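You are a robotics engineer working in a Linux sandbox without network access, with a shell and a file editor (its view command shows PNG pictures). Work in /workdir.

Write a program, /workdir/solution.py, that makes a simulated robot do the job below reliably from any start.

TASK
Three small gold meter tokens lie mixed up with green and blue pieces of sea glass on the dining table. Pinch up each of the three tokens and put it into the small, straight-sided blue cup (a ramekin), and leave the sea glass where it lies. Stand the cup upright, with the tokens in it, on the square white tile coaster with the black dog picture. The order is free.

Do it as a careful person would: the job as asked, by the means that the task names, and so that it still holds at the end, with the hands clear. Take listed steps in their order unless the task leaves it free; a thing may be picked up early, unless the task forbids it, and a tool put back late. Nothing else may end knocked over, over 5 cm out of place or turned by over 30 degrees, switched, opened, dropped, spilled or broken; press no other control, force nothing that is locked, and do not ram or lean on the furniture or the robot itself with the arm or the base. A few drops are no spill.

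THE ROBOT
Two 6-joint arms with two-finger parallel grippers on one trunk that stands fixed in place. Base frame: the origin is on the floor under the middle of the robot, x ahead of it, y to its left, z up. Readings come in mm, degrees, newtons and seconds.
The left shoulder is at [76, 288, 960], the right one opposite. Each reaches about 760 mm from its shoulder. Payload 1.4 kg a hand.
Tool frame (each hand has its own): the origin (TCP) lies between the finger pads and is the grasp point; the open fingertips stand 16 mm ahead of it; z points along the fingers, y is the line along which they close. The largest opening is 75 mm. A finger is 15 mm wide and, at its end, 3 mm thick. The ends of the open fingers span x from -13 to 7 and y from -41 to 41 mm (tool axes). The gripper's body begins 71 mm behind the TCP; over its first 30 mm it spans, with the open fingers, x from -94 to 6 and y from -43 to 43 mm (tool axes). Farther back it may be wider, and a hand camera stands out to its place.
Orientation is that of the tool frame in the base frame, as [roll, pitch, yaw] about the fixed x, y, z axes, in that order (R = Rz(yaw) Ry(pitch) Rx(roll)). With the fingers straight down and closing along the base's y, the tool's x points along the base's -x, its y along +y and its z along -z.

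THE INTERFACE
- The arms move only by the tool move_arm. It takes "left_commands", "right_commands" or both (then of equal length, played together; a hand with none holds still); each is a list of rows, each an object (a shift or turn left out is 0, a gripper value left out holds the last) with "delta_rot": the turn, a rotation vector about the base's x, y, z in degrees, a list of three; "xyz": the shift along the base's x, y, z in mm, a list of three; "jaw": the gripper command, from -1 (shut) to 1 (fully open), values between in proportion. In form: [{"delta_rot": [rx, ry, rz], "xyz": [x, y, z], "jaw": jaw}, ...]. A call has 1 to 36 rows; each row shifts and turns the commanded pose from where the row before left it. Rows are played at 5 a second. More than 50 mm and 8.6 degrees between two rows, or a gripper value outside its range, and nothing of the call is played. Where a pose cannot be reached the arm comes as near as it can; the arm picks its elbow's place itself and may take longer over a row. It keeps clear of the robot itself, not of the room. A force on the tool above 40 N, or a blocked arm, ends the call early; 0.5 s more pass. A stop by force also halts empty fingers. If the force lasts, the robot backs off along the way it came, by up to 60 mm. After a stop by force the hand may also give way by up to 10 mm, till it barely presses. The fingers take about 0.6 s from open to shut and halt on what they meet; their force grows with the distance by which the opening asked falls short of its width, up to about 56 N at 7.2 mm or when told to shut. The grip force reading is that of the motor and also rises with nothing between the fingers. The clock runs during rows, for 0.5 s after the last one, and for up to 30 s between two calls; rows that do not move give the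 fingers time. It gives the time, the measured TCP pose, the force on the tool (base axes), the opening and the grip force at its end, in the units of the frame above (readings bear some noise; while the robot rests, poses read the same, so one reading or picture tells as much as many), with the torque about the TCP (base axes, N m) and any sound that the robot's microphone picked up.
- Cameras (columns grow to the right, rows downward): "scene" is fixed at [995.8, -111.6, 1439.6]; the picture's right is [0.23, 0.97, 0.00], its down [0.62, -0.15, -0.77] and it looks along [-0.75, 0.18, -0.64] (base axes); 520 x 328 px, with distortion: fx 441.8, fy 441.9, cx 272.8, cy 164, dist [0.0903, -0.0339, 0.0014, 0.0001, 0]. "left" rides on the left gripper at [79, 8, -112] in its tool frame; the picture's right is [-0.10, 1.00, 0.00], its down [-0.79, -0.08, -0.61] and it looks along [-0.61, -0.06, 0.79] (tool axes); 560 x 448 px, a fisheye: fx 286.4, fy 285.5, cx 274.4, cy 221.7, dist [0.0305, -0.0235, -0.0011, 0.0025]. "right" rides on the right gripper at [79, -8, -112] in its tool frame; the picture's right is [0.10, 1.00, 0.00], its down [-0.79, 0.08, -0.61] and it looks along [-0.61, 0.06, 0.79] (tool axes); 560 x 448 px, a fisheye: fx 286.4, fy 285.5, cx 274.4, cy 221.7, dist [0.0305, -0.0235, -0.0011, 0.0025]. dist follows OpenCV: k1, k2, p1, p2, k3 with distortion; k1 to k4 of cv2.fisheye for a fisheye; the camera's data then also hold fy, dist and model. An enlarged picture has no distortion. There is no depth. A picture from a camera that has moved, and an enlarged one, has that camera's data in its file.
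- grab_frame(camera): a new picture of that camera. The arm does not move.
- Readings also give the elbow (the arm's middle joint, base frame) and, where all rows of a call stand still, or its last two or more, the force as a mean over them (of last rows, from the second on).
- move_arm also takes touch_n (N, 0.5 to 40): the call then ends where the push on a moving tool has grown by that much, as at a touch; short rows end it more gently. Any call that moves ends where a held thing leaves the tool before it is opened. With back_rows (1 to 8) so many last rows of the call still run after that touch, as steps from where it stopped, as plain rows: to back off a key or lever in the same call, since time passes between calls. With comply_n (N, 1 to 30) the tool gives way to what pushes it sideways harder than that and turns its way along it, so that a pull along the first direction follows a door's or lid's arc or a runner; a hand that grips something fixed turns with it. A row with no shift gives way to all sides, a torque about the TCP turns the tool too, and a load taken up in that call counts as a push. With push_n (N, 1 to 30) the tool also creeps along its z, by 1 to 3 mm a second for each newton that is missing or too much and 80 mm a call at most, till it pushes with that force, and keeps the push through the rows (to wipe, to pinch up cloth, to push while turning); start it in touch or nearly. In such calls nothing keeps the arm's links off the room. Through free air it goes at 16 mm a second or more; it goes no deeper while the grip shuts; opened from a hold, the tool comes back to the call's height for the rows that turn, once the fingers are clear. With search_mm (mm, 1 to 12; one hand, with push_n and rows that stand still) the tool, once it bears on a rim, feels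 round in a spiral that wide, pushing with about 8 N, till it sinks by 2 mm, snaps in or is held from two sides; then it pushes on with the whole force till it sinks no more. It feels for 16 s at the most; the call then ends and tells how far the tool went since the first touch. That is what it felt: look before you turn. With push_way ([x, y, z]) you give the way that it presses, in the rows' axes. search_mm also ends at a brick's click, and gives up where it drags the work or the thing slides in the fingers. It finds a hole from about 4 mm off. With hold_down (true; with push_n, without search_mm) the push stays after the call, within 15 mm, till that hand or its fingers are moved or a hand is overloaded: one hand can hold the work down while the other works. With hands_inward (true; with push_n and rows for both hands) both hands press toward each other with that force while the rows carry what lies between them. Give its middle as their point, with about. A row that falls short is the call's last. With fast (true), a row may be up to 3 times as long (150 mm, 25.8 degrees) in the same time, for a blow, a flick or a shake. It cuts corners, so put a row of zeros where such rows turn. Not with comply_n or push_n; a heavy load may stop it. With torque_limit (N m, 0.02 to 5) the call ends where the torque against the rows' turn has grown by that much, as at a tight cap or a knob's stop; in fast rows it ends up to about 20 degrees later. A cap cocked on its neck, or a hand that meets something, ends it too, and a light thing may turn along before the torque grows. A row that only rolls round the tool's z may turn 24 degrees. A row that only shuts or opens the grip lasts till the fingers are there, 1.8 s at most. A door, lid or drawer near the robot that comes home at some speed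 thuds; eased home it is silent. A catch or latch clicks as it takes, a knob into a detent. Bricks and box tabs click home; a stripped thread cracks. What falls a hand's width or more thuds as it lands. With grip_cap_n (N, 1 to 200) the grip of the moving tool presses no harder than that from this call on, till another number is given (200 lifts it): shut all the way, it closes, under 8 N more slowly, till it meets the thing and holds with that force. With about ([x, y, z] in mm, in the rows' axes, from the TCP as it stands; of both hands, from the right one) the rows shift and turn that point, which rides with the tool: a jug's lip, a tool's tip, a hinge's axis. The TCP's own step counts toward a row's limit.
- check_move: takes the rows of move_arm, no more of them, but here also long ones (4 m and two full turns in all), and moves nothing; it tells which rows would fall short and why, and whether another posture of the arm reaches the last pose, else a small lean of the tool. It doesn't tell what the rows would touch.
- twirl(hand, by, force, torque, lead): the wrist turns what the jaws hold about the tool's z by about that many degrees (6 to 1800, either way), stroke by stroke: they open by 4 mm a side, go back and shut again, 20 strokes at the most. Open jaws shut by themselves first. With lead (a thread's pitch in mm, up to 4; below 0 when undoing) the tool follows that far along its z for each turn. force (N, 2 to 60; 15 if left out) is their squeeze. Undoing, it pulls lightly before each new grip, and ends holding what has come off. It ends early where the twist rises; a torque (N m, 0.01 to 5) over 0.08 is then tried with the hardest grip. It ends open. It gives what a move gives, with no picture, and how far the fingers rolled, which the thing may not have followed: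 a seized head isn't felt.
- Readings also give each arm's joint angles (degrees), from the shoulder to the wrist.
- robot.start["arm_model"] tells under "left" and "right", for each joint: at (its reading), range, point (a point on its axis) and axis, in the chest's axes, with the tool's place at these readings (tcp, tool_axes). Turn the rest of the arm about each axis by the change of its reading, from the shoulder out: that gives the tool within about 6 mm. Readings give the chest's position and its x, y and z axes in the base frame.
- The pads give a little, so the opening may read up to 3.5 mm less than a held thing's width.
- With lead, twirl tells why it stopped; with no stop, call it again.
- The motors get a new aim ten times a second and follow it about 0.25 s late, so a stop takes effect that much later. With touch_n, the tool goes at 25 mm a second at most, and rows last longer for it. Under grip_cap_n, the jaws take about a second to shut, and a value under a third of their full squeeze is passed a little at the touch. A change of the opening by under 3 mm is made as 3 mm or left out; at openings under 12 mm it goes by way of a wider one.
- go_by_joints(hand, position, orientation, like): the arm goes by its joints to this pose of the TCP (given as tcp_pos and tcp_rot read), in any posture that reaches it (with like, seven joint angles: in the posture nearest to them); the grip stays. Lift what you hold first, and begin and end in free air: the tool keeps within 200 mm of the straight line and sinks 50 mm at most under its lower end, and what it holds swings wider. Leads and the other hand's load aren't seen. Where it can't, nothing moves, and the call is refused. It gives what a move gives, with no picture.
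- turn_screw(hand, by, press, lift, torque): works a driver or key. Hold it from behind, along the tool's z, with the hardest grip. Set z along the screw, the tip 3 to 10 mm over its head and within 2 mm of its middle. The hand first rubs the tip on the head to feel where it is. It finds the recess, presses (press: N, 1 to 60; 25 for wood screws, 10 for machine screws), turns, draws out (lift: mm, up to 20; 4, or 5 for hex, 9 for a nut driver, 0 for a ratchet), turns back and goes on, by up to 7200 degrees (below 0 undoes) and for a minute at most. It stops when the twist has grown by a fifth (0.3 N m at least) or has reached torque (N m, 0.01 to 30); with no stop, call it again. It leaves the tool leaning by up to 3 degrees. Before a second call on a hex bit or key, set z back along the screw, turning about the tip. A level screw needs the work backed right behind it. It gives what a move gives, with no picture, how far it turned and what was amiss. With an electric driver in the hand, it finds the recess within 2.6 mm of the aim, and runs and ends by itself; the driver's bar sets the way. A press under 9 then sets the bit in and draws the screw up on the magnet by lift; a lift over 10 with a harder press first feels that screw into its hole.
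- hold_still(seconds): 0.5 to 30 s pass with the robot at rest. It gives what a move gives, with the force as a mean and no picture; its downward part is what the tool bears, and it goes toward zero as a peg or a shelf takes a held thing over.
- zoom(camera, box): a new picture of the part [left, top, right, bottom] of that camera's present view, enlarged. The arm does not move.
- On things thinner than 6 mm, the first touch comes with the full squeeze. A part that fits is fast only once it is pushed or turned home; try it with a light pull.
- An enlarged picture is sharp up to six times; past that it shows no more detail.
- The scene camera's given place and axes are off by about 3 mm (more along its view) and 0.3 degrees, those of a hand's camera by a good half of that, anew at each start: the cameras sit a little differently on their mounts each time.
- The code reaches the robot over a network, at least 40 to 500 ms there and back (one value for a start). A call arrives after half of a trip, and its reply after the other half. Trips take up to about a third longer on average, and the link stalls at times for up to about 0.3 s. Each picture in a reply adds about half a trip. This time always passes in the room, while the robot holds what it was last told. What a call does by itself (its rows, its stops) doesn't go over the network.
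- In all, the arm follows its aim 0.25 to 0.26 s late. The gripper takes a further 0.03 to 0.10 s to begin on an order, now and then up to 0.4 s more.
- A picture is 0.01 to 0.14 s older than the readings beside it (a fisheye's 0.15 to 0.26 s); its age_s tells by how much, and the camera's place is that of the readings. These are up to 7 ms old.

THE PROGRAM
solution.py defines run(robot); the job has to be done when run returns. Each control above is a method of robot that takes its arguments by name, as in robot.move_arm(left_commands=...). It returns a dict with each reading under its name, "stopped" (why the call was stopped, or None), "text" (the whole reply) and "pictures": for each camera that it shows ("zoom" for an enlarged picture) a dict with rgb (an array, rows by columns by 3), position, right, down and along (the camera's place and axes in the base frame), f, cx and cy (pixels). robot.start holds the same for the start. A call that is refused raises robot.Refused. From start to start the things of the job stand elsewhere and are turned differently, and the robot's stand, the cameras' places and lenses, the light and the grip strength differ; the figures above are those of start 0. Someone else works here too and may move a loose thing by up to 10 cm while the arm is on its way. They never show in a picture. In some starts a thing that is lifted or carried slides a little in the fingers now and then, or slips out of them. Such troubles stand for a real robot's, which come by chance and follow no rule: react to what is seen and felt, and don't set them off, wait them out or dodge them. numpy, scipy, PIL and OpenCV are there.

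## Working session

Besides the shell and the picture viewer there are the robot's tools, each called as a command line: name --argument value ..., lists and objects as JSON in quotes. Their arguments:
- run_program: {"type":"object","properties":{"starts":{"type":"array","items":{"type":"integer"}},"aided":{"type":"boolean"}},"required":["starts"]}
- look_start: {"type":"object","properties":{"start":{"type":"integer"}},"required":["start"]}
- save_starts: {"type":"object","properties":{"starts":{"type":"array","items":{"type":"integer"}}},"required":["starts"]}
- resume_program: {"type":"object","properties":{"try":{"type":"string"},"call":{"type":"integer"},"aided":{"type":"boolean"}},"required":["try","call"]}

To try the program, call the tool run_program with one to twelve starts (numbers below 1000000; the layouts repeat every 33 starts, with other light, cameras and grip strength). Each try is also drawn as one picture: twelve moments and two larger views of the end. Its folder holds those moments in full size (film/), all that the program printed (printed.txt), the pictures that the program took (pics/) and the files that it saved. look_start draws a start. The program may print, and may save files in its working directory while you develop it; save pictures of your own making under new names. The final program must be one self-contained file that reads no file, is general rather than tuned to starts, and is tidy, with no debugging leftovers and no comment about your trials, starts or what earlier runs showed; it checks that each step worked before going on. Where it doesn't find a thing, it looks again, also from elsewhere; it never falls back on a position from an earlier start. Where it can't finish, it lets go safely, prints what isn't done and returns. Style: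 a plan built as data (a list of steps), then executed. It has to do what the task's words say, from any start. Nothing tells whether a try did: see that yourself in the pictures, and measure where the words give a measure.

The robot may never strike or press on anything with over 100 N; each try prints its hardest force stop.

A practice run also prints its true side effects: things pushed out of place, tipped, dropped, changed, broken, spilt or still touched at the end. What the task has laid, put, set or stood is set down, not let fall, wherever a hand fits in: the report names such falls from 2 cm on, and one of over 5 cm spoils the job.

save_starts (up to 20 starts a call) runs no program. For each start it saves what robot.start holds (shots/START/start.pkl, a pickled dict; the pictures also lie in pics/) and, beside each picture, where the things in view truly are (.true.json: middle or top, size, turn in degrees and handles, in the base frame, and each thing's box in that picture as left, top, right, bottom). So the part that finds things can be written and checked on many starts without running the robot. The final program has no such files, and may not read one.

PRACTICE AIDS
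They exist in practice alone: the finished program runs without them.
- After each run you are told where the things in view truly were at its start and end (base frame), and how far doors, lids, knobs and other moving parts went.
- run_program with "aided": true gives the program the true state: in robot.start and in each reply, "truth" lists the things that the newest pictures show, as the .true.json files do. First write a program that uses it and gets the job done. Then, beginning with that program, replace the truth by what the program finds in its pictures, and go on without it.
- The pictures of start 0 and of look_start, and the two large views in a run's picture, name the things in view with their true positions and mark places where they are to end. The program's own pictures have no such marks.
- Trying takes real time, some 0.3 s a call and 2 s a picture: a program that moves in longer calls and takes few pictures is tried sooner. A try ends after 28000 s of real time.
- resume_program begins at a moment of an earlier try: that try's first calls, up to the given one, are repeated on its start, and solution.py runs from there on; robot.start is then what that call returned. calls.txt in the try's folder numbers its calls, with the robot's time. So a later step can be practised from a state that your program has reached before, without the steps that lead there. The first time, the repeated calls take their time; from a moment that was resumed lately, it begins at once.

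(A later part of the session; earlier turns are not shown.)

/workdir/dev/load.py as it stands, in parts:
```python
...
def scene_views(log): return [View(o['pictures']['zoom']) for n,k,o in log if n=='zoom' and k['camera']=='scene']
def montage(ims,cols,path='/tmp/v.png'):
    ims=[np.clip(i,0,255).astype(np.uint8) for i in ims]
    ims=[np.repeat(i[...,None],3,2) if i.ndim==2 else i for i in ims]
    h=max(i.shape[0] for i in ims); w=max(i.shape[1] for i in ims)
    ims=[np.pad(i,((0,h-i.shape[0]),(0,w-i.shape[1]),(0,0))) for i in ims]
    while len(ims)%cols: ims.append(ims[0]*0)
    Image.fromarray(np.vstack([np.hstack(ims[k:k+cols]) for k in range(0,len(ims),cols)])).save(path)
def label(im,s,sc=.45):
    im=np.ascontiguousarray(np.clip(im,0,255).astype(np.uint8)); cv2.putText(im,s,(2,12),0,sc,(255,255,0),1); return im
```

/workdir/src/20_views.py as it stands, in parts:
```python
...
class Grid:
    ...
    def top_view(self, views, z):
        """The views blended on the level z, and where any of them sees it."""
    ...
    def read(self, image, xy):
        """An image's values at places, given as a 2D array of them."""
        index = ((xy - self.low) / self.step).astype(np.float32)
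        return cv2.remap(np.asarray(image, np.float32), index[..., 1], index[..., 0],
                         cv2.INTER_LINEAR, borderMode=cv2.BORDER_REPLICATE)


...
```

View /tmp/v.png

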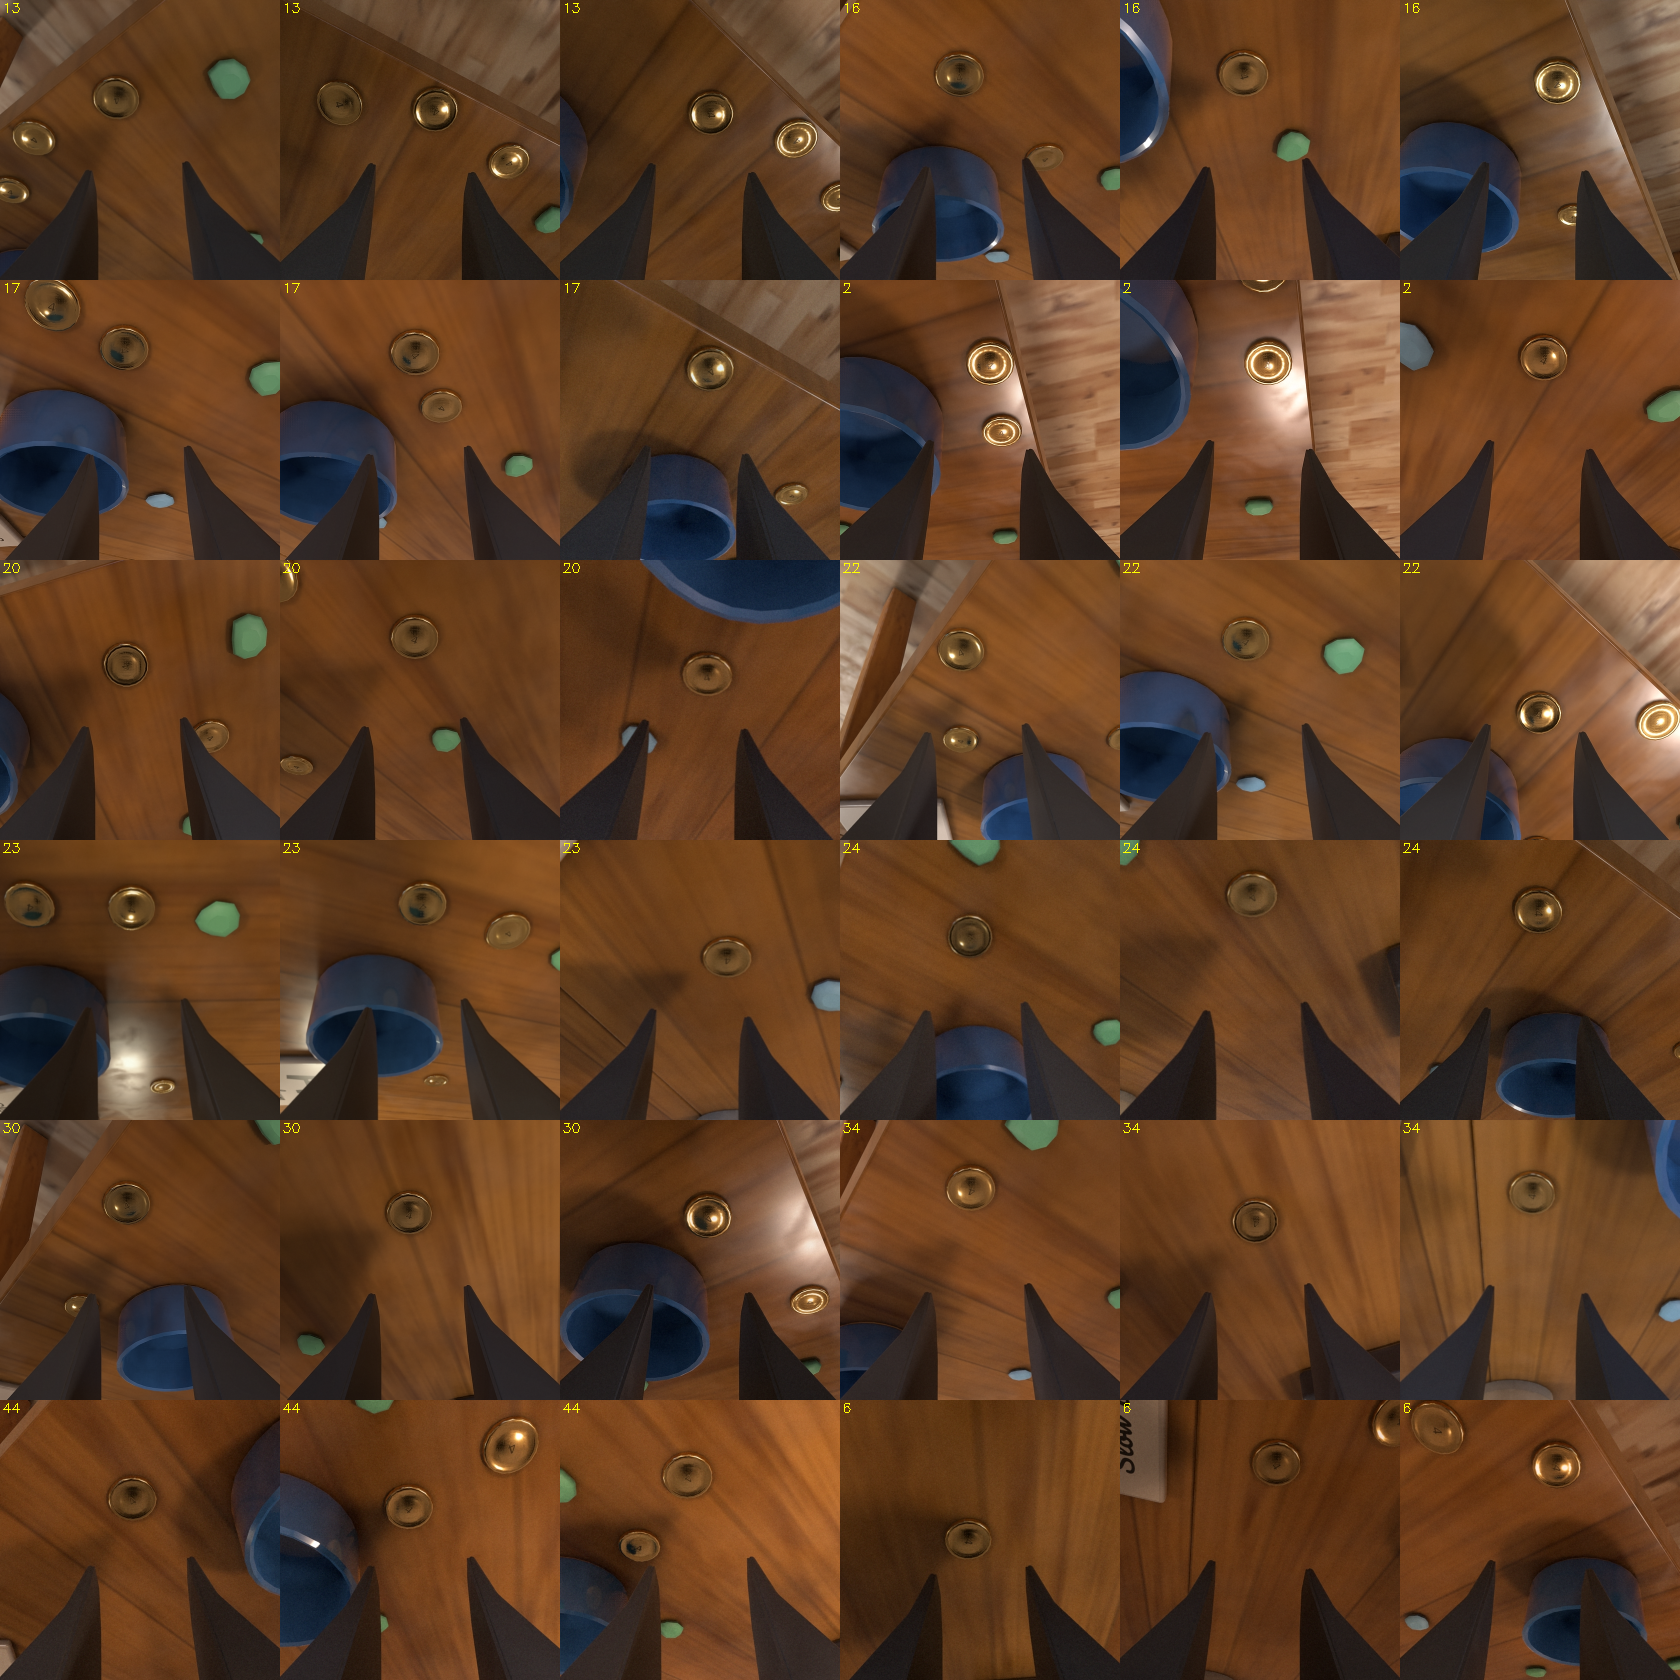

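```bash
cd /workdir; ls; ls dev src runs; cat src/10_head.py src/20_views.py
```

```text
dev
pics
runs
shots
solution.py
src
start0
dev:
base.py
exp1.py
exp2.py
exp3.py
geo.py
kin.py
load.py
reg.py

runs:
003_start0
004_start9
005_start13
005_start16
005_start17
005_start2
005_start20
005_start22
005_start23
005_start24
005_start30
005_start34
005_start44
005_start6

src:
10_head.py
20_views.py
"""Put three gold tokens into the blue ramekin and stand it on the dog coaster.

The scene camera gives a top view of the table. The arms' readings are off by
some degrees, so each picture of a hand camera is aligned with the wood grain
in that top view, which tells the hand's true pose. The job is planned as a
list of steps from what is seen, and planned anew whenever a step's check fails.
Lengths are in mm, angles in degrees, places in the base frame.
"""
from dataclasses import dataclass, field

import cv2
import numpy as np
from scipy.optimize import least_squares
from scipy.spatial.transform import Rotation

TABLE_Z = 750.0
TOKEN_COUNT = 3
TOKEN_RADIUS, TOKEN_HEIGHT = 12.3, 3.0
GLASS_RADIUS, GLASS_HEIGHT = 12.5, 7.0
CUP_RADIUS, CUP_HEIGHT, CUP_WALL, CUP_FLOOR = 42.0, 42.0, 4.0, 7.5
COASTER_HALF, COASTER_HEIGHT = 50.0, 8.0


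class Trouble(Exception):
    """A step did not work out."""


def unit(angle):
    """Horizontal unit vectors for angles."""
    return np.stack([np.cos(np.radians(angle)), np.sin(np.radians(angle))], -1)


def turn(vector):
    """The rotation matrix of a rotation vector."""
    return cv2.Rodrigues(np.radians(np.asarray(vector, float)))[0]


def turn_vector(matrix):
    return Rotation.from_matrix(matrix).as_rotvec(degrees=True)


def at_height(xy, z):
    xy = np.asarray(xy, float)[..., :2]
    return np.concatenate([xy, np.broadcast_to(z, xy.shape[:-1])[..., None]], -1)


def distance(a, b):
    return np.linalg.norm(np.asarray(a)[..., :2] - np.asarray(b)[..., :2], axis=-1)


# ------------------------------------------------------------------ pictures

class View:
    """A picture with the place and the axes of its camera."""

    def __init__(self, picture):
        self.lens = picture
        self.rgb = np.asarray(picture["rgb"], np.float32)
        self.place = np.array(picture["position"], float)
        axes = np.array([picture[name] for name in ("right", "down", "along")], float).T
        self.axes = Rotation.from_matrix(axes).as_matrix()

    def pixels(self, points):
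        """The pixels of points, and whether they lie in the picture."""
        x, y, z = np.moveaxis((points - self.place) @ self.axes, -1, 0)
        off_axis = np.hypot(x, y) + 1e-9
        angle = np.arctan2(off_axis, z)
        k = self.lens.get("dist")
        if self.lens.get("model") == "fisheye":
            radius = angle * np.polyval([*k[3::-1], 1.0], angle ** 2)
        else:
            radius = np.tan(np.minimum(angle, 1.0))
            if k is not None:
                radius = radius * np.polyval([k[1], k[0], 1.0], radius ** 2)
        u = self.lens["cx"] + self.lens["f"] * x * radius / off_axis
        v = self.lens["cy"] + self.lens.get("fy", self.lens["f"]) * y * radius / off_axis
        rows, columns = self.rgb.shape[:2]
        seen = (u > 1) & (u < columns - 2) & (v > 1) & (v < rows - 2) & (angle < 1.0)
        return np.stack([u, v], -1).astype(np.float32), seen

    def colours(self, points):
        """The colours at a 2D array of points, and which of them are seen."""
        pixels, seen = self.pixels(points)
        colours = cv2.remap(self.rgb, pixels, None, cv2.INTER_LINEAR, borderMode=cv2.BORDER_REPLICATE)
        return colours, seen

    def box_round(self, points):
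        """The part of the picture that holds the points, or None."""
        pixels = self.pixels(np.asarray(points, float))[0].reshape(-1, 2)
        size = self.rgb.shape[1::-1]
        low, high = np.clip(pixels.min(0), 0, size), np.clip(pixels.max(0), 0, size)
        return [int(v) for v in (*low, *high)] if (high - low).min() > 12 else None


class Grid:
    """A raster over the table: rows run along x, columns along y."""

    def __init__(self, low, high, step):
        self.low, self.step = np.array(low, float), step
        lines = [np.arange(a, b, step) for a, b in zip(low, high)]
        self.xy = np.stack(np.meshgrid(*lines, indexing="ij"), -1)

    @classmethod
    def round(cls, middle, half, step):
        return cls(np.asarray(middle)[:2] - half, np.asarray(middle)[:2] + half, step)

    def top_view(self, views, z):
        """The views blended on the level z, and where any of them sees it."""
        total, weights = 0.0, 0.0
        for view in views:
            colours, seen = view.colours(at_height(self.xy, z))
            inset = cv2.distanceTransform(seen.astype(np.uint8), cv2.DIST_L2, 3)
            weight = np.minimum(inset, 25) ** 2 + 1e-6
            total, weights = total + colours * weight[..., None], weights + weight
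        return (total / weights[..., None]).astype(np.float32), weights > 0.5

    def read(self, image, xy):
        """An image's values at places, given as a 2D array of them."""
        index = ((xy - self.low) / self.step).astype(np.float32)
        return cv2.remap(np.asarray(image, np.float32), index[..., 1], index[..., 0],
                         cv2.INTER_LINEAR, borderMode=cv2.BORDER_REPLICATE)


WORK_AREA = Grid((220, -460), (720, 460), 1.0)


def blur(image, sigma):
    return cv2.GaussianBlur(np.asarray(image, np.float32), (0, 0), sigma)


def shrink(mask, by):
    kernel = cv2.getStructuringElement(cv2.MORPH_ELLIPSE, (2 * by + 1, 2 * by + 1))
    return cv2.erode(mask.astype(np.uint8), kernel) > 0


def grow(mask, by):
    return ~shrink(~mask, by)


def warmth(image):
    """High on wood and gold, near zero on white and grey, below zero on blue."""
    return (image[..., 0] - image[..., 2]) / (image[..., 0] + image[..., 2] + 12)


def brightness(image):
    return np.log(image.mean(-1) + 8)


def peaks(score, least, apart):
    """The indices of a score's local maxima, best first."""
    top = cv2.dilate(score, np.ones((2 * apart + 1, 2 * apart + 1), np.uint8))
    found = np.argwhere((score >= top) & (score > least))
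    return [tuple(index) for index in sorted(found, key=lambda index: -score[tuple(index)])]


def ring_edges(image, radii, step, count=24):
    """For each direction, the strength of a circle's edge there, by the circle's middle."""
    smooth = blur(image, 0.6 / step)
    along_x, along_y = np.gradient(smooth, step)
    edges = []
    for c, s in unit(np.arange(count) * 360 / count):
        across = np.abs(along_x * c + along_y * s) - np.abs(along_y * c - along_x * s)
        across = blur(across, 0.6 / step)
        shifts = np.round(np.outer(radii, [c, s]) / step).astype(int)
        edges.append(np.max([np.roll(across, -shift, (0, 1)) for shift in shifts], 0))
    return np.array(edges, np.float32)
```

```bash
cd /workdir; cat dev/reg.py dev/kin.py dev/base.py dev/load.py dev/exp3.py; cat dev/geo.py
```

```text
import numpy as np, cv2
from scipy.spatial.transform import Rotation as Ro
from scipy.optimize import minimize
from geo import *
TZ=750.
XS=np.arange(270,720,1.); YS=np.arange(-420,480,1.)
G=np.stack(list(np.meshgrid(XS,YS,indexing='ij'))+[np.full((len(XS),len(YS)),TZ)],-1)
def ortho(p,G,R=None,t=None):
    R=camR(p) if R is None else R; t=np.array(p['position']) if t is None else t
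    X=(G-t)@R
    q=proj_cam(p,X).astype(np.float32); H,W=p['rgb'].shape[:2]
    ok=(q[...,0]>1)&(q[...,0]<W-2)&(q[...,1]>1)&(q[...,1]<H-2)&(X[...,2]>0.35*np.linalg.norm(X,axis=-1))
    return cv2.remap(p['rgb'].astype(np.float32),q[...,0],q[...,1],cv2.INTER_LINEAR),ok
def blur(a,s): return cv2.GaussianBlur(a.astype(np.float32),(0,0),s)
def grain(im,ok):
    sm=blur(im,1.2); r,g,b=sm[...,0],sm[...,1],sm[...,2]
    wood=ok&(r-b>0.25*r)&(r>1.1*g)&(r>25)
    m=cv2.erode(wood.astype(np.uint8),np.ones((7,7),np.uint8)).astype(np.float32)
    f=np.log(np.maximum(im[...,0]+im[...,1]-1.5*im[...,2],8))
    nb=lambda a,s: cv2.GaussianBlur(a*m,(0,0),sigmaX=s[0],sigmaY=s[1])/(cv2.GaussianBlur(m,(0,0),sigmaX=s[0],sigmaY=s[1])+1e-3)
    d=nb(f,(1.0,2.5))-nb(f,(7,7))
    d=d/np.sqrt(nb(d*d,(12,12))+0.005**2)
    return np.clip(d,-2.5,2.5)*m,m
def mosaic(pics,G):
    S=0;Wt=0
    for p in pics:
        im,ok=ortho(p,G); w=np.minimum(cv2.distanceTransform(ok.astype(np.uint8),cv2.DIST_L2,3),15)*p['f']**4
        S=S+im*w[...,None]; Wt=Wt+w
    return (S/(Wt[...,None]+1e-9)).astype(np.float32),Wt>0
def register(p,ref,tcp,x0=None,rounds=((36,3,[3.]*3+[6.]*3),(10,1,[.7]*3+[2.]*3),(5,0,[.3]*3+[1.]*3)),verbose=False):
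    F,M=ref; R0=camR(p); t0=np.array(p['position']); x=np.zeros(6) if x0 is None else np.array(x0,float)
    rng=np.random.default_rng(0); P=16
    def pose(x):
        D=Ro.from_rotvec(x[:3],degrees=True).as_matrix(); return D@R0, tcp+D@(t0-tcp)+x[3:]
    for rad,bl,sig in rounds:
        R,t=pose(x); im,ok=ortho(p,G,R,t)
        ok&=np.linalg.norm(G[...,:2]-t[:2],axis=-1)<2.2*(t[2]-TZ)
        f,m=grain(im,ok); Fp=np.pad(F,rad)
        C=[];X=[]
        for i in range(P,len(XS)-P,2*P):
            for j in range(P,len(YS)-P,P*2):
                if m[i-P:i+P,j-P:j+P].mean()>0.3 and M[i-P:i+P,j-P:j+P].mean()>0.1:
                    c=cv2.matchTemplate(Fp[i-P:i+P+2*rad,j-P:j+P+2*rad],f[i-P:i+P,j-P:j+P],cv2.TM_CCORR)/(4*P*P)
                    if bl: c=blur(cv2.dilate(c,np.ones((bl,bl),np.uint8)),bl*.5)
                    C.append(c);X.append(G[i,j])
        C=np.array(C);X=np.array(X); n=len(C)
        v=(X-t)@R
        def land(x):
            R,t=pose(x); d=v@R.T; return (t+d*((X[:,2]-t[2])/d[:,2])[:,None])[:,:2]
        J=np.stack([(land(x+e*.1)-land(x-e*.1))/.2 for e in np.eye(6)],0)
        k=np.arange(n)
        def score(D):
            u=np.clip(np.tensordot(D,J,1)+rad,0,2*rad-1e-3); i=u.astype(int); a=u-i
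            c=(C[k,i[...,0],i[...,1]]*(1-a[...,1])+C[k,i[...,0],i[...,1]+1]*a[...,1])*(1-a[...,0])+(C[k,i[...,0]+1,i[...,1]]*(1-a[...,1])+C[k,i[...,0]+1,i[...,1]+1]*a[...,1])*a[...,0]
            return c.sum(-1)-0.1*(((x+D)/np.array([4,4,4,8,8,8]))**2).sum(-1)
        mu=np.zeros(6); S=np.diag(np.square(sig))
        for it in range(14):
            D=rng.multivariate_normal(mu,S,6000 if it==0 and rad>20 else 800); s=score(D); e=D[np.argsort(-s)[:60]]
            mu=e.mean(0); S=0.8*np.cov(e.T)*1.3+0.2*S
        x=x+mu
        if verbose: print(rad,n,x,score(mu[None])[0]/n)
    return x,score(mu[None])[0]/n,n,pose(x)
class Chain:
    def __init__(s,start,hand):
        m=start['arm_model'][hand]
        C=np.array(start['chest axes'],float).T; c=np.array(start['chest position'],float)
        s.use=[i for i,a in enumerate(m['axis']) if np.linalg.norm(a)>0.5]
        s.at=np.array(m['at'])[s.use]; s.range=np.array(m['range'])[s.use]
        s.pt=np.array(m['point'])[s.use]@C.T+c
        s.ax=np.array(m['axis'])[s.use]@C.T; s.ax/=np.linalg.norm(s.ax,axis=1)[:,None]
        s.tcp=C@m['tcp']+c; s.R=Ro.from_matrix(C@np.array(m['tool_axes']).T).as_matrix()
    def fk(s,q):
        R=np.eye(3); t=np.zeros(3); P=[];A=[]
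        for a,p,d in zip(s.ax,s.pt,np.radians(q-s.at)):
            P.append(R@p+t); A.append(R@a)
            r=cv2.Rodrigues(a*d)[0]
            t=t+R@(p-r@p); R=R@r
        return R@s.tcp+t,R@s.R,np.array(P),np.array(A)
    def ik(s,p,R,q=None):
        q=np.array(s.at if q is None else q,float)
        for _ in range(40):
            t,M,P,A=s.fk(q)
            e=np.r_[p-t,200*cv2.Rodrigues(R@M.T)[0].ravel()]
            if np.abs(e).max()<0.2: return q,min((q-s.range[:,0]).min(),(s.range[:,1]-q).min())
            J=np.c_[np.cross(A,t-P),200*A].T
            d=np.degrees(J.T@np.linalg.solve(J@J.T+25*np.eye(6),e))
            q+=d*min(1,20/np.abs(d).max())
        return q,-99
def tool(yaw,lean):
    return (Ro.from_euler('z',yaw,degrees=True)*Ro.from_euler('y',180-lean,degrees=True)).as_matrix()
import numpy as np, pickle, time, cv2
from scipy.spatial.transform import Rotation as Ro
np.set_printoptions(precision=1,suppress=True,linewidth=200)
class Log:
    def __init__(s,robot):
        s.r=robot; s.log=[('start',{},robot.start)]; s.last=robot.start; s.start=robot.start; s.Refused=robot.Refused
    def __getattr__(s,n):
        f=getattr(s.r,n)
        def g(**k):
            out=f(**k); s.log.append((n,k,out))
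            if 'left_tcp_pos' in out: s.last=out
            return out
        return g
    def save(s):
        pickle.dump(s.log,open('log.pkl','wb'))
def rot(rpy): return Ro.from_euler('xyz',rpy,degrees=True)
def tl(yaw,lean): return Ro.from_euler('z',yaw,degrees=True)*Ro.from_euler('y',180-lean,degrees=True)
class Arm:
    def __init__(s,r,h):
        s.r=r; s.h=h; s.p=np.array(r.start[h+'_tcp_pos']); s.R=rot(r.start[h+'_tcp_rot'])
    def read(s):
        o=s.r.last; return np.array(o[s.h+'_tcp_pos']), rot(o[s.h+'_tcp_rot'])
    def rel(s,d,w=(0,0,0),jaw=None,step=40,still=0,**k):
        d=np.array(d,float); w=np.array(w,float)
        n=int(max(1,np.ceil(np.linalg.norm(d)/step),np.ceil(np.linalg.norm(w)/8)))
        row={'xyz':(d/n).tolist(),'delta_rot':(w/n).tolist()}
        if jaw is not None: row['jaw']=jaw
        o=s.r.move_arm(**{s.h+'_commands':[row]*n+[{}]*still},**k)
        h=s.h
        s.p=s.p+d; s.R=Ro.from_rotvec(w,degrees=True)*s.R
        p,R=s.read()
        print(len(s.r.log)-1,h[0],d,w,jaw,k,'cmd',s.p,'err',p-s.p,(R*s.R.inv()).as_rotvec(degrees=True),'F',o[h+'_wrist_force'],'w',o[h+'_width'],o[h+'_finger_force'],o['stopped'],[v for kk,v in o.items() if 'reach' in kk])
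        if o['stopped'] or any('reach' in kk for kk in o): s.p,s.R=p,R
        return o
    def to(s,p,R=None,**k):
        R=s.R if R is None else R
        return s.rel(np.array(p)-s.p,(R*s.R.inv()).as_rotvec(degrees=True),**k)
def scene_box(r,X,half):
    p=r.start['pictures']['scene']; d=np.array(X)-p['position']
    z=d@p['along']; u=p['cx']+p['f']*(d@p['right'])/z; v=p['cy']+p['f']*(d@p['down'])/z; h=half*p['f']/z
    return [int(max(0,u-h*1.58)),int(max(0,v-h)),int(min(520,u+h*1.58)),int(min(328,v+h))]
import glob,pickle,numpy as np,cv2,json
from PIL import Image
np.set_printoptions(precision=1,suppress=True,linewidth=200)
for _f in sorted(glob.glob('/workdir/src/*.py')): exec(compile(open(_f).read(),_f,'exec'))
def truth(log,name):
    T={}
    for n,k,o in log:
        for t in o.get('truth',[]):
            if t['name']==name: T[tuple(t['centre'])]=t
    return list(T.values())
def scene_views(log): return [View(o['pictures']['zoom']) for n,k,o in log if n=='zoom' and k['camera']=='scene']
def montage(ims,cols,path='/tmp/v.png'):
    ims=[np.clip(i,0,255).astype(np.uint8) for i in ims]
    ims=[np.repeat(i[...,None],3,2) if i.ndim==2 else i for i in ims]
    h=max(i.shape[0] for i in ims); w=max(i.shape[1] for i in ims)
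    ims=[np.pad(i,((0,h-i.shape[0]),(0,w-i.shape[1]),(0,0))) for i in ims]
    while len(ims)%cols: ims.append(ims[0]*0)
    Image.fromarray(np.vstack([np.hstack(ims[k:k+cols]) for k in range(0,len(ims),cols)])).save(path)
def label(im,s,sc=.45):
    im=np.ascontiguousarray(np.clip(im,0,255).astype(np.uint8)); cv2.putText(im,s,(2,12),0,sc,(255,255,0),1); return im
def pinproj(p,X):
    d=np.array(X,float)-p['position']; z=d@p['along']
    return np.stack([p['cx']+p['f']*(d@p['right'])/z,p['cy']+p['f']*(d@p['down'])/z],-1)
def run(robot):
    r=Log(robot)
    try: go(r)
    finally: r.save()
def go(r):
    A={'left':Arm(r,'left'),'right':Arm(r,'right')}; K={h:Chain(r.start,h) for h in A}
    park={'left':[230,400,1000],'right':[230,-400,1000]}
    for h in A: A[h].to(park[h],tl(0,10))
    sc=r.start['pictures']['scene']
    for y0 in (-420,-220,-20,180):
        q=pinproj(sc,[[x,y,750] for x in (290,660) for y in (y0,y0+200)])
        lo=np.clip(q.min(0),0,[520,328]); hi=np.clip(q.max(0),0,[520,328])
        if (hi-lo).min()>10: r.zoom(camera='scene',box=[int(v) for v in (*lo,*hi)])
    r.grab_frame(camera='scene')
    T={}
    for n,k,o in r.log:
        for t in o.get('truth',[]):
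            if t['name'] in('meter token','ramekin','tile coaster'): T[tuple(t['centre'])]=t['name']
    rng=np.random.default_rng(int(abs(sc['position'][0])*10))
    for h in A:
        base=K[h].pt[0]
        for c,name in T.items():
            if (c[1]>10)!=(h=='left'): continue
            az=np.degrees(np.arctan2(c[1]-base[1],c[0]-base[0]))
            for lean in range(int(rng.choice([5,15,20])),45,5):
                yaw=az+rng.uniform(-25,25)
                p=np.array([c[0],c[1],850.])
                if K[h].ik(p,tool(yaw,lean))[1]>3: break
            else: continue
            A[h].to([*((A[h].p[:2]+p[:2])/2),900],tl(yaw,lean),jaw=0)
            A[h].to(p,tl(yaw,lean),still=2)
            r.grab_frame(camera=h)
            if name=='meter token':
                A[h].to(p-[0,0,25],still=2)
                o=r.grab_frame(camera=h)
                r.zoom(camera=h,box=[175,70,375,270])
                A[h].to(p+[0,0,15])
        A[h].to(park[h],tl(0,10))
import numpy as np, cv2, json, pickle
from scipy.spatial.transform import Rotation as Ro
from scipy.optimize import least_squares
def camR(p):
    R=np.array([p['right'],p['down'],p['along']],float).T
    u,_,vt=np.linalg.svd(R); return u@vt
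def proj_cam(p,X):
    X=np.asarray(X,float); x,y,z=X[...,0],X[...,1],X[...,2]
    fx=p['f']; fy=p.get('fy',fx); d=p.get('dist')
    if p.get('model')=='fisheye':
        r=np.hypot(x,y)+1e-12; th=np.arctan2(r,z); t2=th*th
        td=th*(1+t2*(d[0]+t2*(d[1]+t2*(d[2]+t2*d[3]))))
        u,v=x/r*td,y/r*td
    else:
        u,v=x/z,y/z
        if d is not None:
            r2=u*u+v*v; k=1+r2*(d[0]+r2*(d[1]+r2*d[4]))
            u,v=u*k+2*d[2]*u*v+d[3]*(r2+2*u*u), v*k+d[2]*(r2+2*v*v)+2*d[3]*u*v
    return np.stack([fx*u+p['cx'],fy*v+p['cy']],-1)
def proj(p,X,R=None,t=None):
    R=camR(p) if R is None else R; t=np.array(p['position']) if t is None else t
    return proj_cam(p,(np.asarray(X,float)-t)@R)
def corners(t):
    s=np.array(t['size'])/2; c=np.array(t['centre'],float); c[2]=np.mean(t['foot_top_z'])
    g=np.array([[a,b,d] for a in(-1,1) for b in(-1,1) for d in(-1,1)])*s
    return Ro.from_euler('z',t['yaw'],degrees=True).apply(g)+c
def fit_boxes(p,things,names=('meter token','sea glass','tile coaster','ramekin')):
    H,W=p['rgb'].shape[:2]
    th=[t for t in things if 'box' in t and 'size' in t and t['name'] in names and t.get('tilt',0)<3]
    R0=camR(p); t0=np.array(p['position'])
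    def res(x):
        R=Ro.from_rotvec(x[:3],degrees=True).as_matrix()@R0; out=[]
        for t in th:
            q=proj(p,corners(t),R,t0+x[3:]); b=np.array(t['box'],float)
            m=np.r_[q.min(0),q.max(0)]
            ok=np.array([b[0]>0,b[1]>0,b[2]<W-1,b[3]<H-1])
            out.append((m-b)*ok)
        return np.r_[np.concatenate(out),x[3:]*0.01]
    r=least_squares(res,np.zeros(6),loss='soft_l1')
    return r.x, np.sqrt(np.mean(r.fun**2)), len(th)
```

```bash
cd /workdir; cat > dev/t1.py <<'EOF'
exec(open('/workdir/dev/load.py').read())
ims=[]
for s in (2,6,16,17,20,23,24,30):
    log=pickle.load(open(f'runs/005_start{s}/log.pkl','rb'))
    V=scene_views(log)
    im,seen=WORK_AREA.top_view(V,TABLE_Z)
    ims.append(label(im*seen[...,None],str(s)))
montage(ims,2)
EOF
python dev/t1.py
```

```text
(no output)
```

View /tmp/v.png

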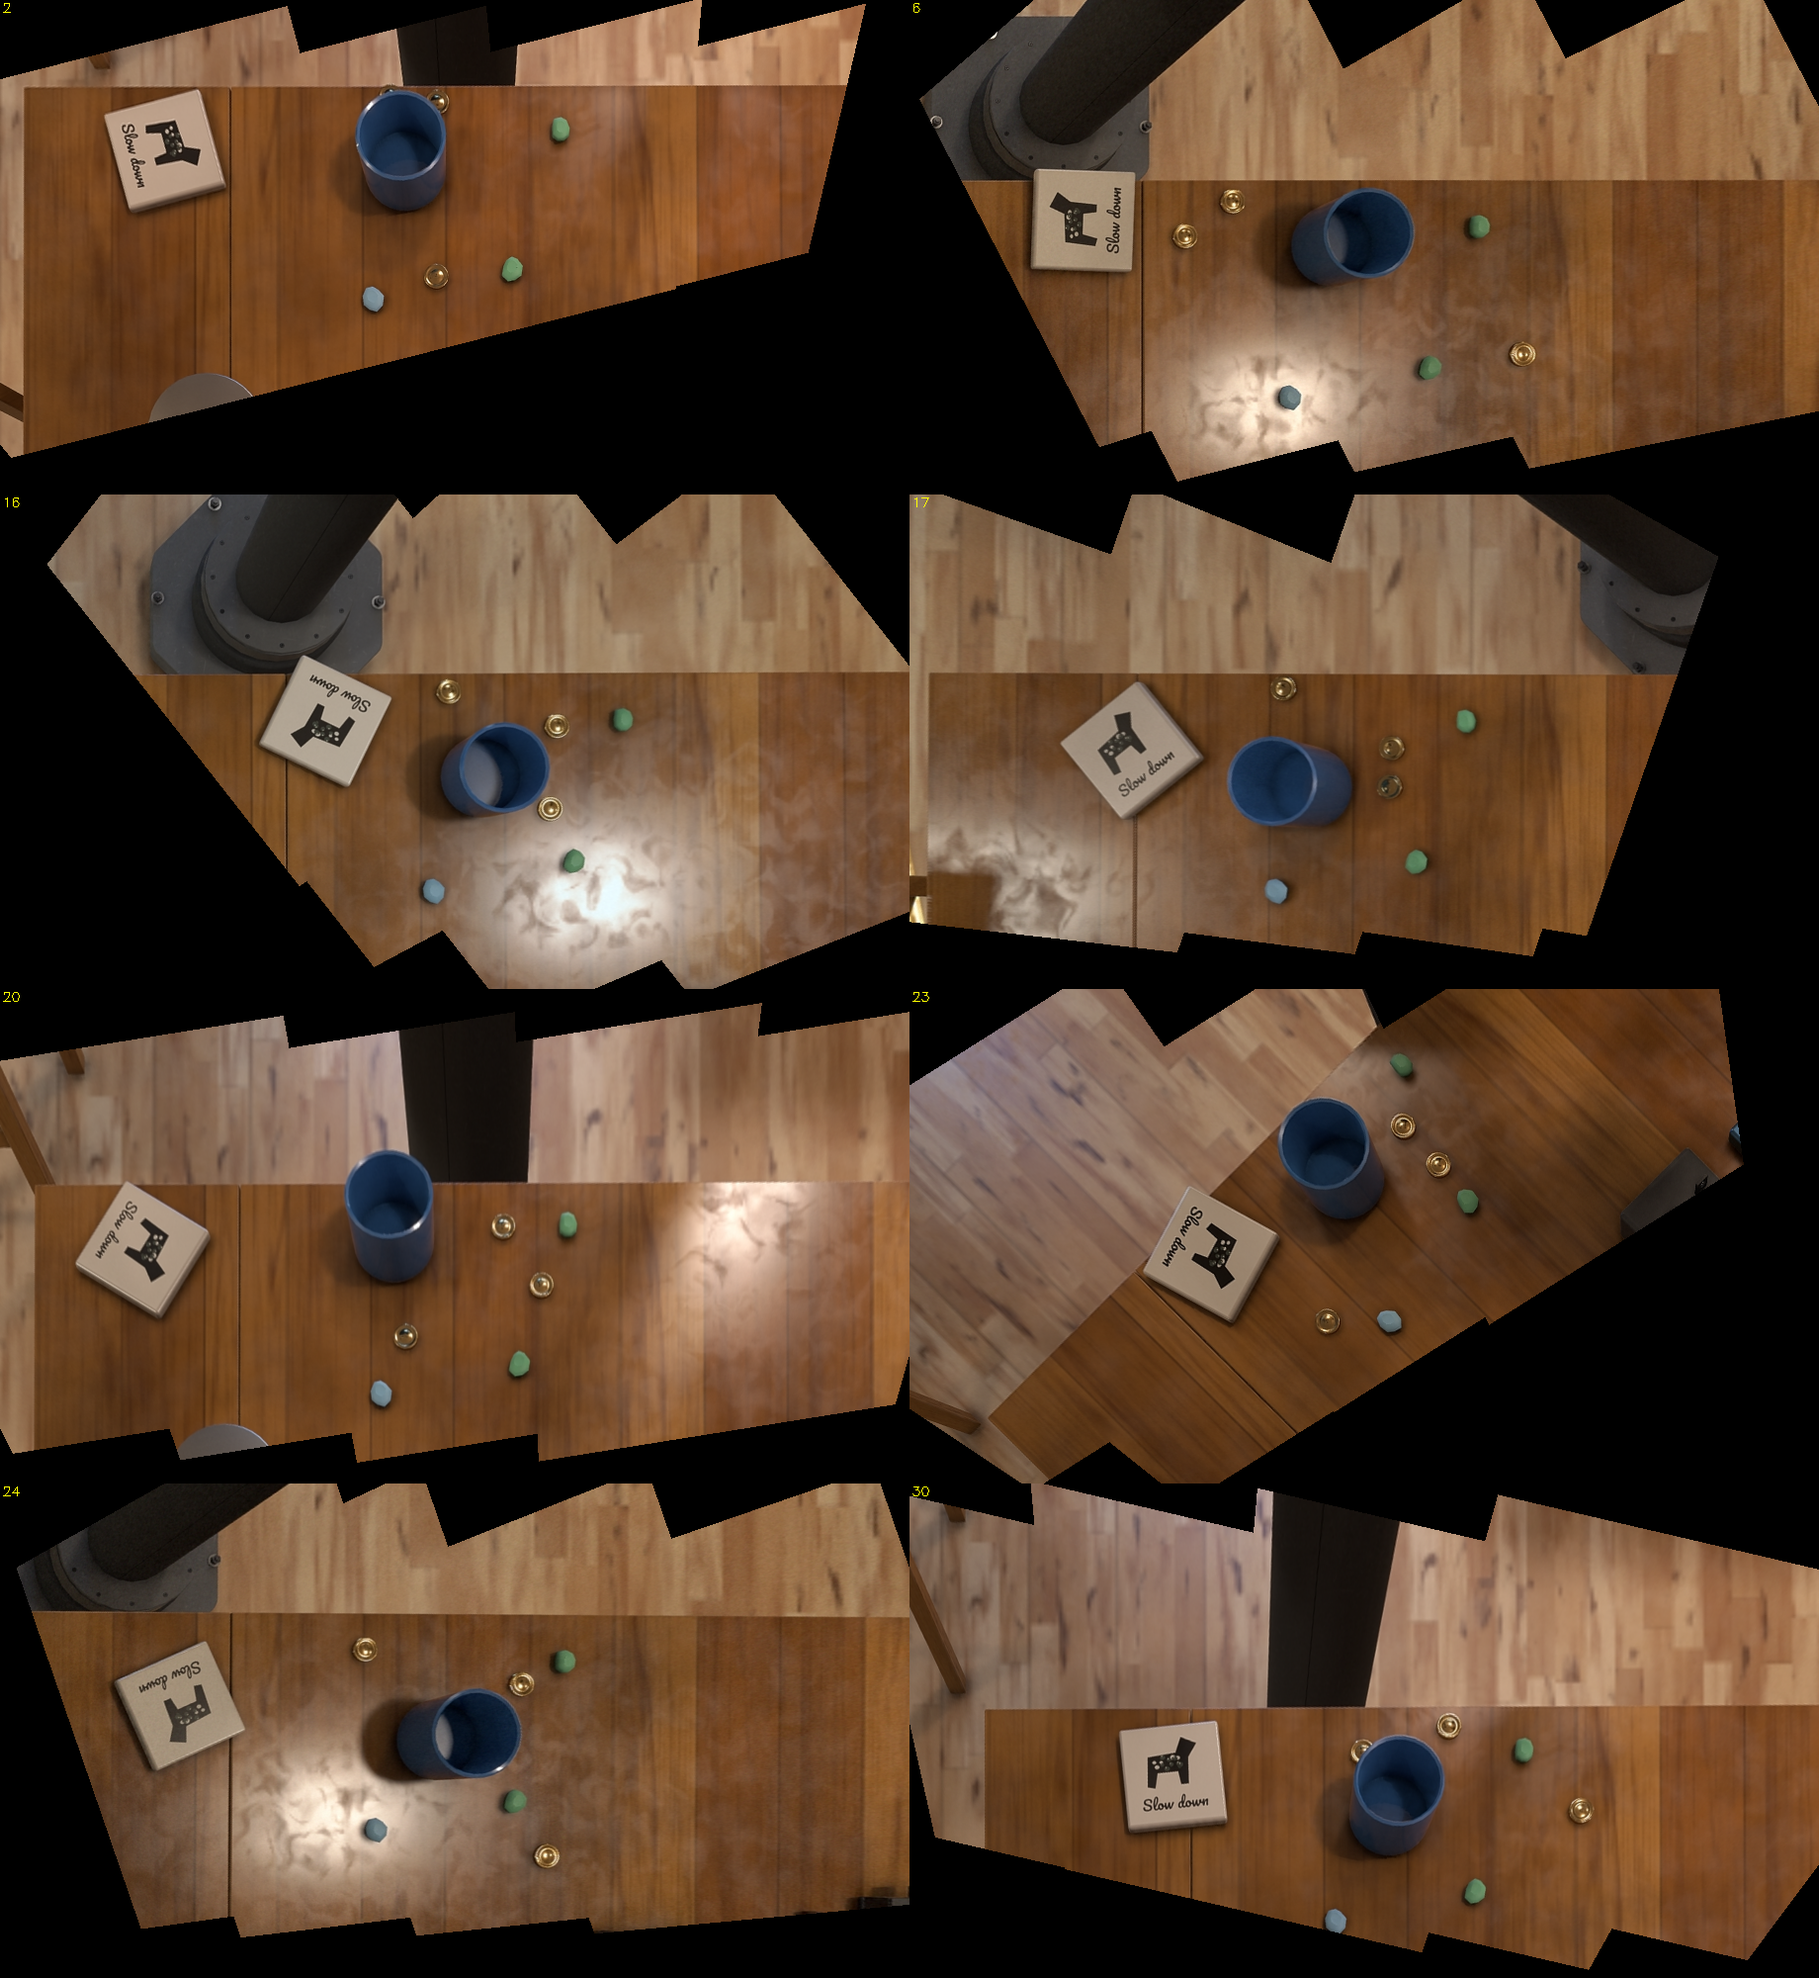

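```bash
cd /workdir; cat > dev/t2.py <<'EOF'
exec(open('/workdir/dev/load.py').read())
import collections
S=collections.defaultdict(list)
for s in range(33):
    for t in json.load(open(glob.glob(f'shots/{s}/pics/*scene.true.json')[0])) if isinstance(json.load(open(glob.glob(f'shots/{s}/pics/*scene.true.json')[0])),list) else json.load(open(glob.glob(f'shots/{s}/pics/*scene.true.json')[0]))['things']:
        if t['name'] in('meter token','ramekin','tile coaster','sea glass'): S[t['name']].append(list(t['size'])+list(t['foot_top_z']))
for k,v in S.items(): v=np.array(v); print(k,len(v),v.min(0),v.max(0),v.mean(0))
st=pickle.load(open('shots/0/start.pkl','rb'))
for h in('left','right'):
    m=st['arm_model'][h]
    for k,v in m.items(): print(h,k,np.array(v).tolist())
print(st.keys())
EOF
python dev/t2.py
```

```text
meter token 99 [ 25.  24.   3. 750. 753.] [ 25.  24.   3. 750. 753.] [ 25.  24.   3. 750. 753.]
ramekin 33 [ 86.  82.  42. 750. 792.] [ 86.  82.  42. 750. 792.] [ 86.  82.  42. 750. 792.]
tile coaster 33 [100. 100.   8. 750. 758.] [100. 100.   8. 750. 758.] [100. 100.   8. 750. 758.]
sea glass 96 [ 23.  18.   7. 750. 757.] [ 25.  21.   7. 750. 757.] [ 24.3  20.    7.  750.  757. ]
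left at [38.39, 6.07, 0.0, 87.19, 86.9, 89.67, 38.44]
left range [[-148.0, 173.0], [-88.0, 118.0], [0.0, 0.0], [2.0, 175.0], [-88.0, 88.0], [2.0, 178.0], [-118.0, 118.0]]
left point [[60.0, 300.0, -40.9], [75.7, 287.6, 0.0], [75.7, 287.6, 0.0], [97.5, 270.2, 262.5], [291.9, 116.2, 308.5], [322.7, 91.8, 234.4], [291.6, 116.3, 199.2]]
left axis [[0.0, 0.0, -1.0], [0.621, 0.7838, 0.0], [0.0, 0.0, 0.0], [0.621, 0.7838, 0.0], [0.621, 0.7838, 0.0], [0.7838, -0.621, -0.0028], [0.0058, 0.0028, 1.0]]
left slides [False, False, False, False, False, False, False]
left tcp [246.8, 115.9, 68.5]
left tool_axes [[-1.0, -0.0009, 0.0058], [-0.0009, 1.0, -0.0028], [-0.0058, -0.0028, -1.0]]
right at [30.69, 14.76, 0.0, 86.98, 78.16, 90.26, 30.5]
right range [[-148.0, 173.0], [-88.0, 118.0], [0.0, 0.0], [2.0, 175.0], [-88.0, 88.0], [2.0, 178.0], [-118.0, 118.0]]
right point [[60.0, -300.0, -40.9], [77.2, -289.8, 0.0], [77.2, -289.8, 0.0], [135.0, -255.4, 255.3], [351.8, -126.8, 264.2], [385.9, -106.6, 190.2], [352.1, -126.8, 154.9]]
right axis [[0.0, 0.0, 1.0], [-0.5104, 0.8599, 0.0], [0.0, 0.0, 0.0], [-0.5104, 0.8599, 0.0], [-0.5104, 0.8599, 0.0], [-0.8599, -0.5104, -0.0016], [0.0038, -0.0031, -1.0]]
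right slides [False, False, False, False, False, False, False]
right tcp [308.6, -127.4, 23.7]
right tool_axes [[-1.0, -0.0034, -0.0037], [-0.0034, 1.0, -0.0031], [0.0038, -0.0031, -1.0]]
dict_keys(['stopped', 'text', 'time', 'left_tcp_pos', 'left_tcp_rot', 'left_wrist_force', 'left_torque', 'left_width', 'left_finger_force', 'left_joint angles', 'left_elbow', 'right_tcp_pos', 'right_tcp_rot', 'right_wrist_force', 'right_torque', 'right_width', 'right_finger_force', 'right_joint angles', 'right_elbow', 'chest position', 'chest axes', 'pictures', 'arm_model'])
```

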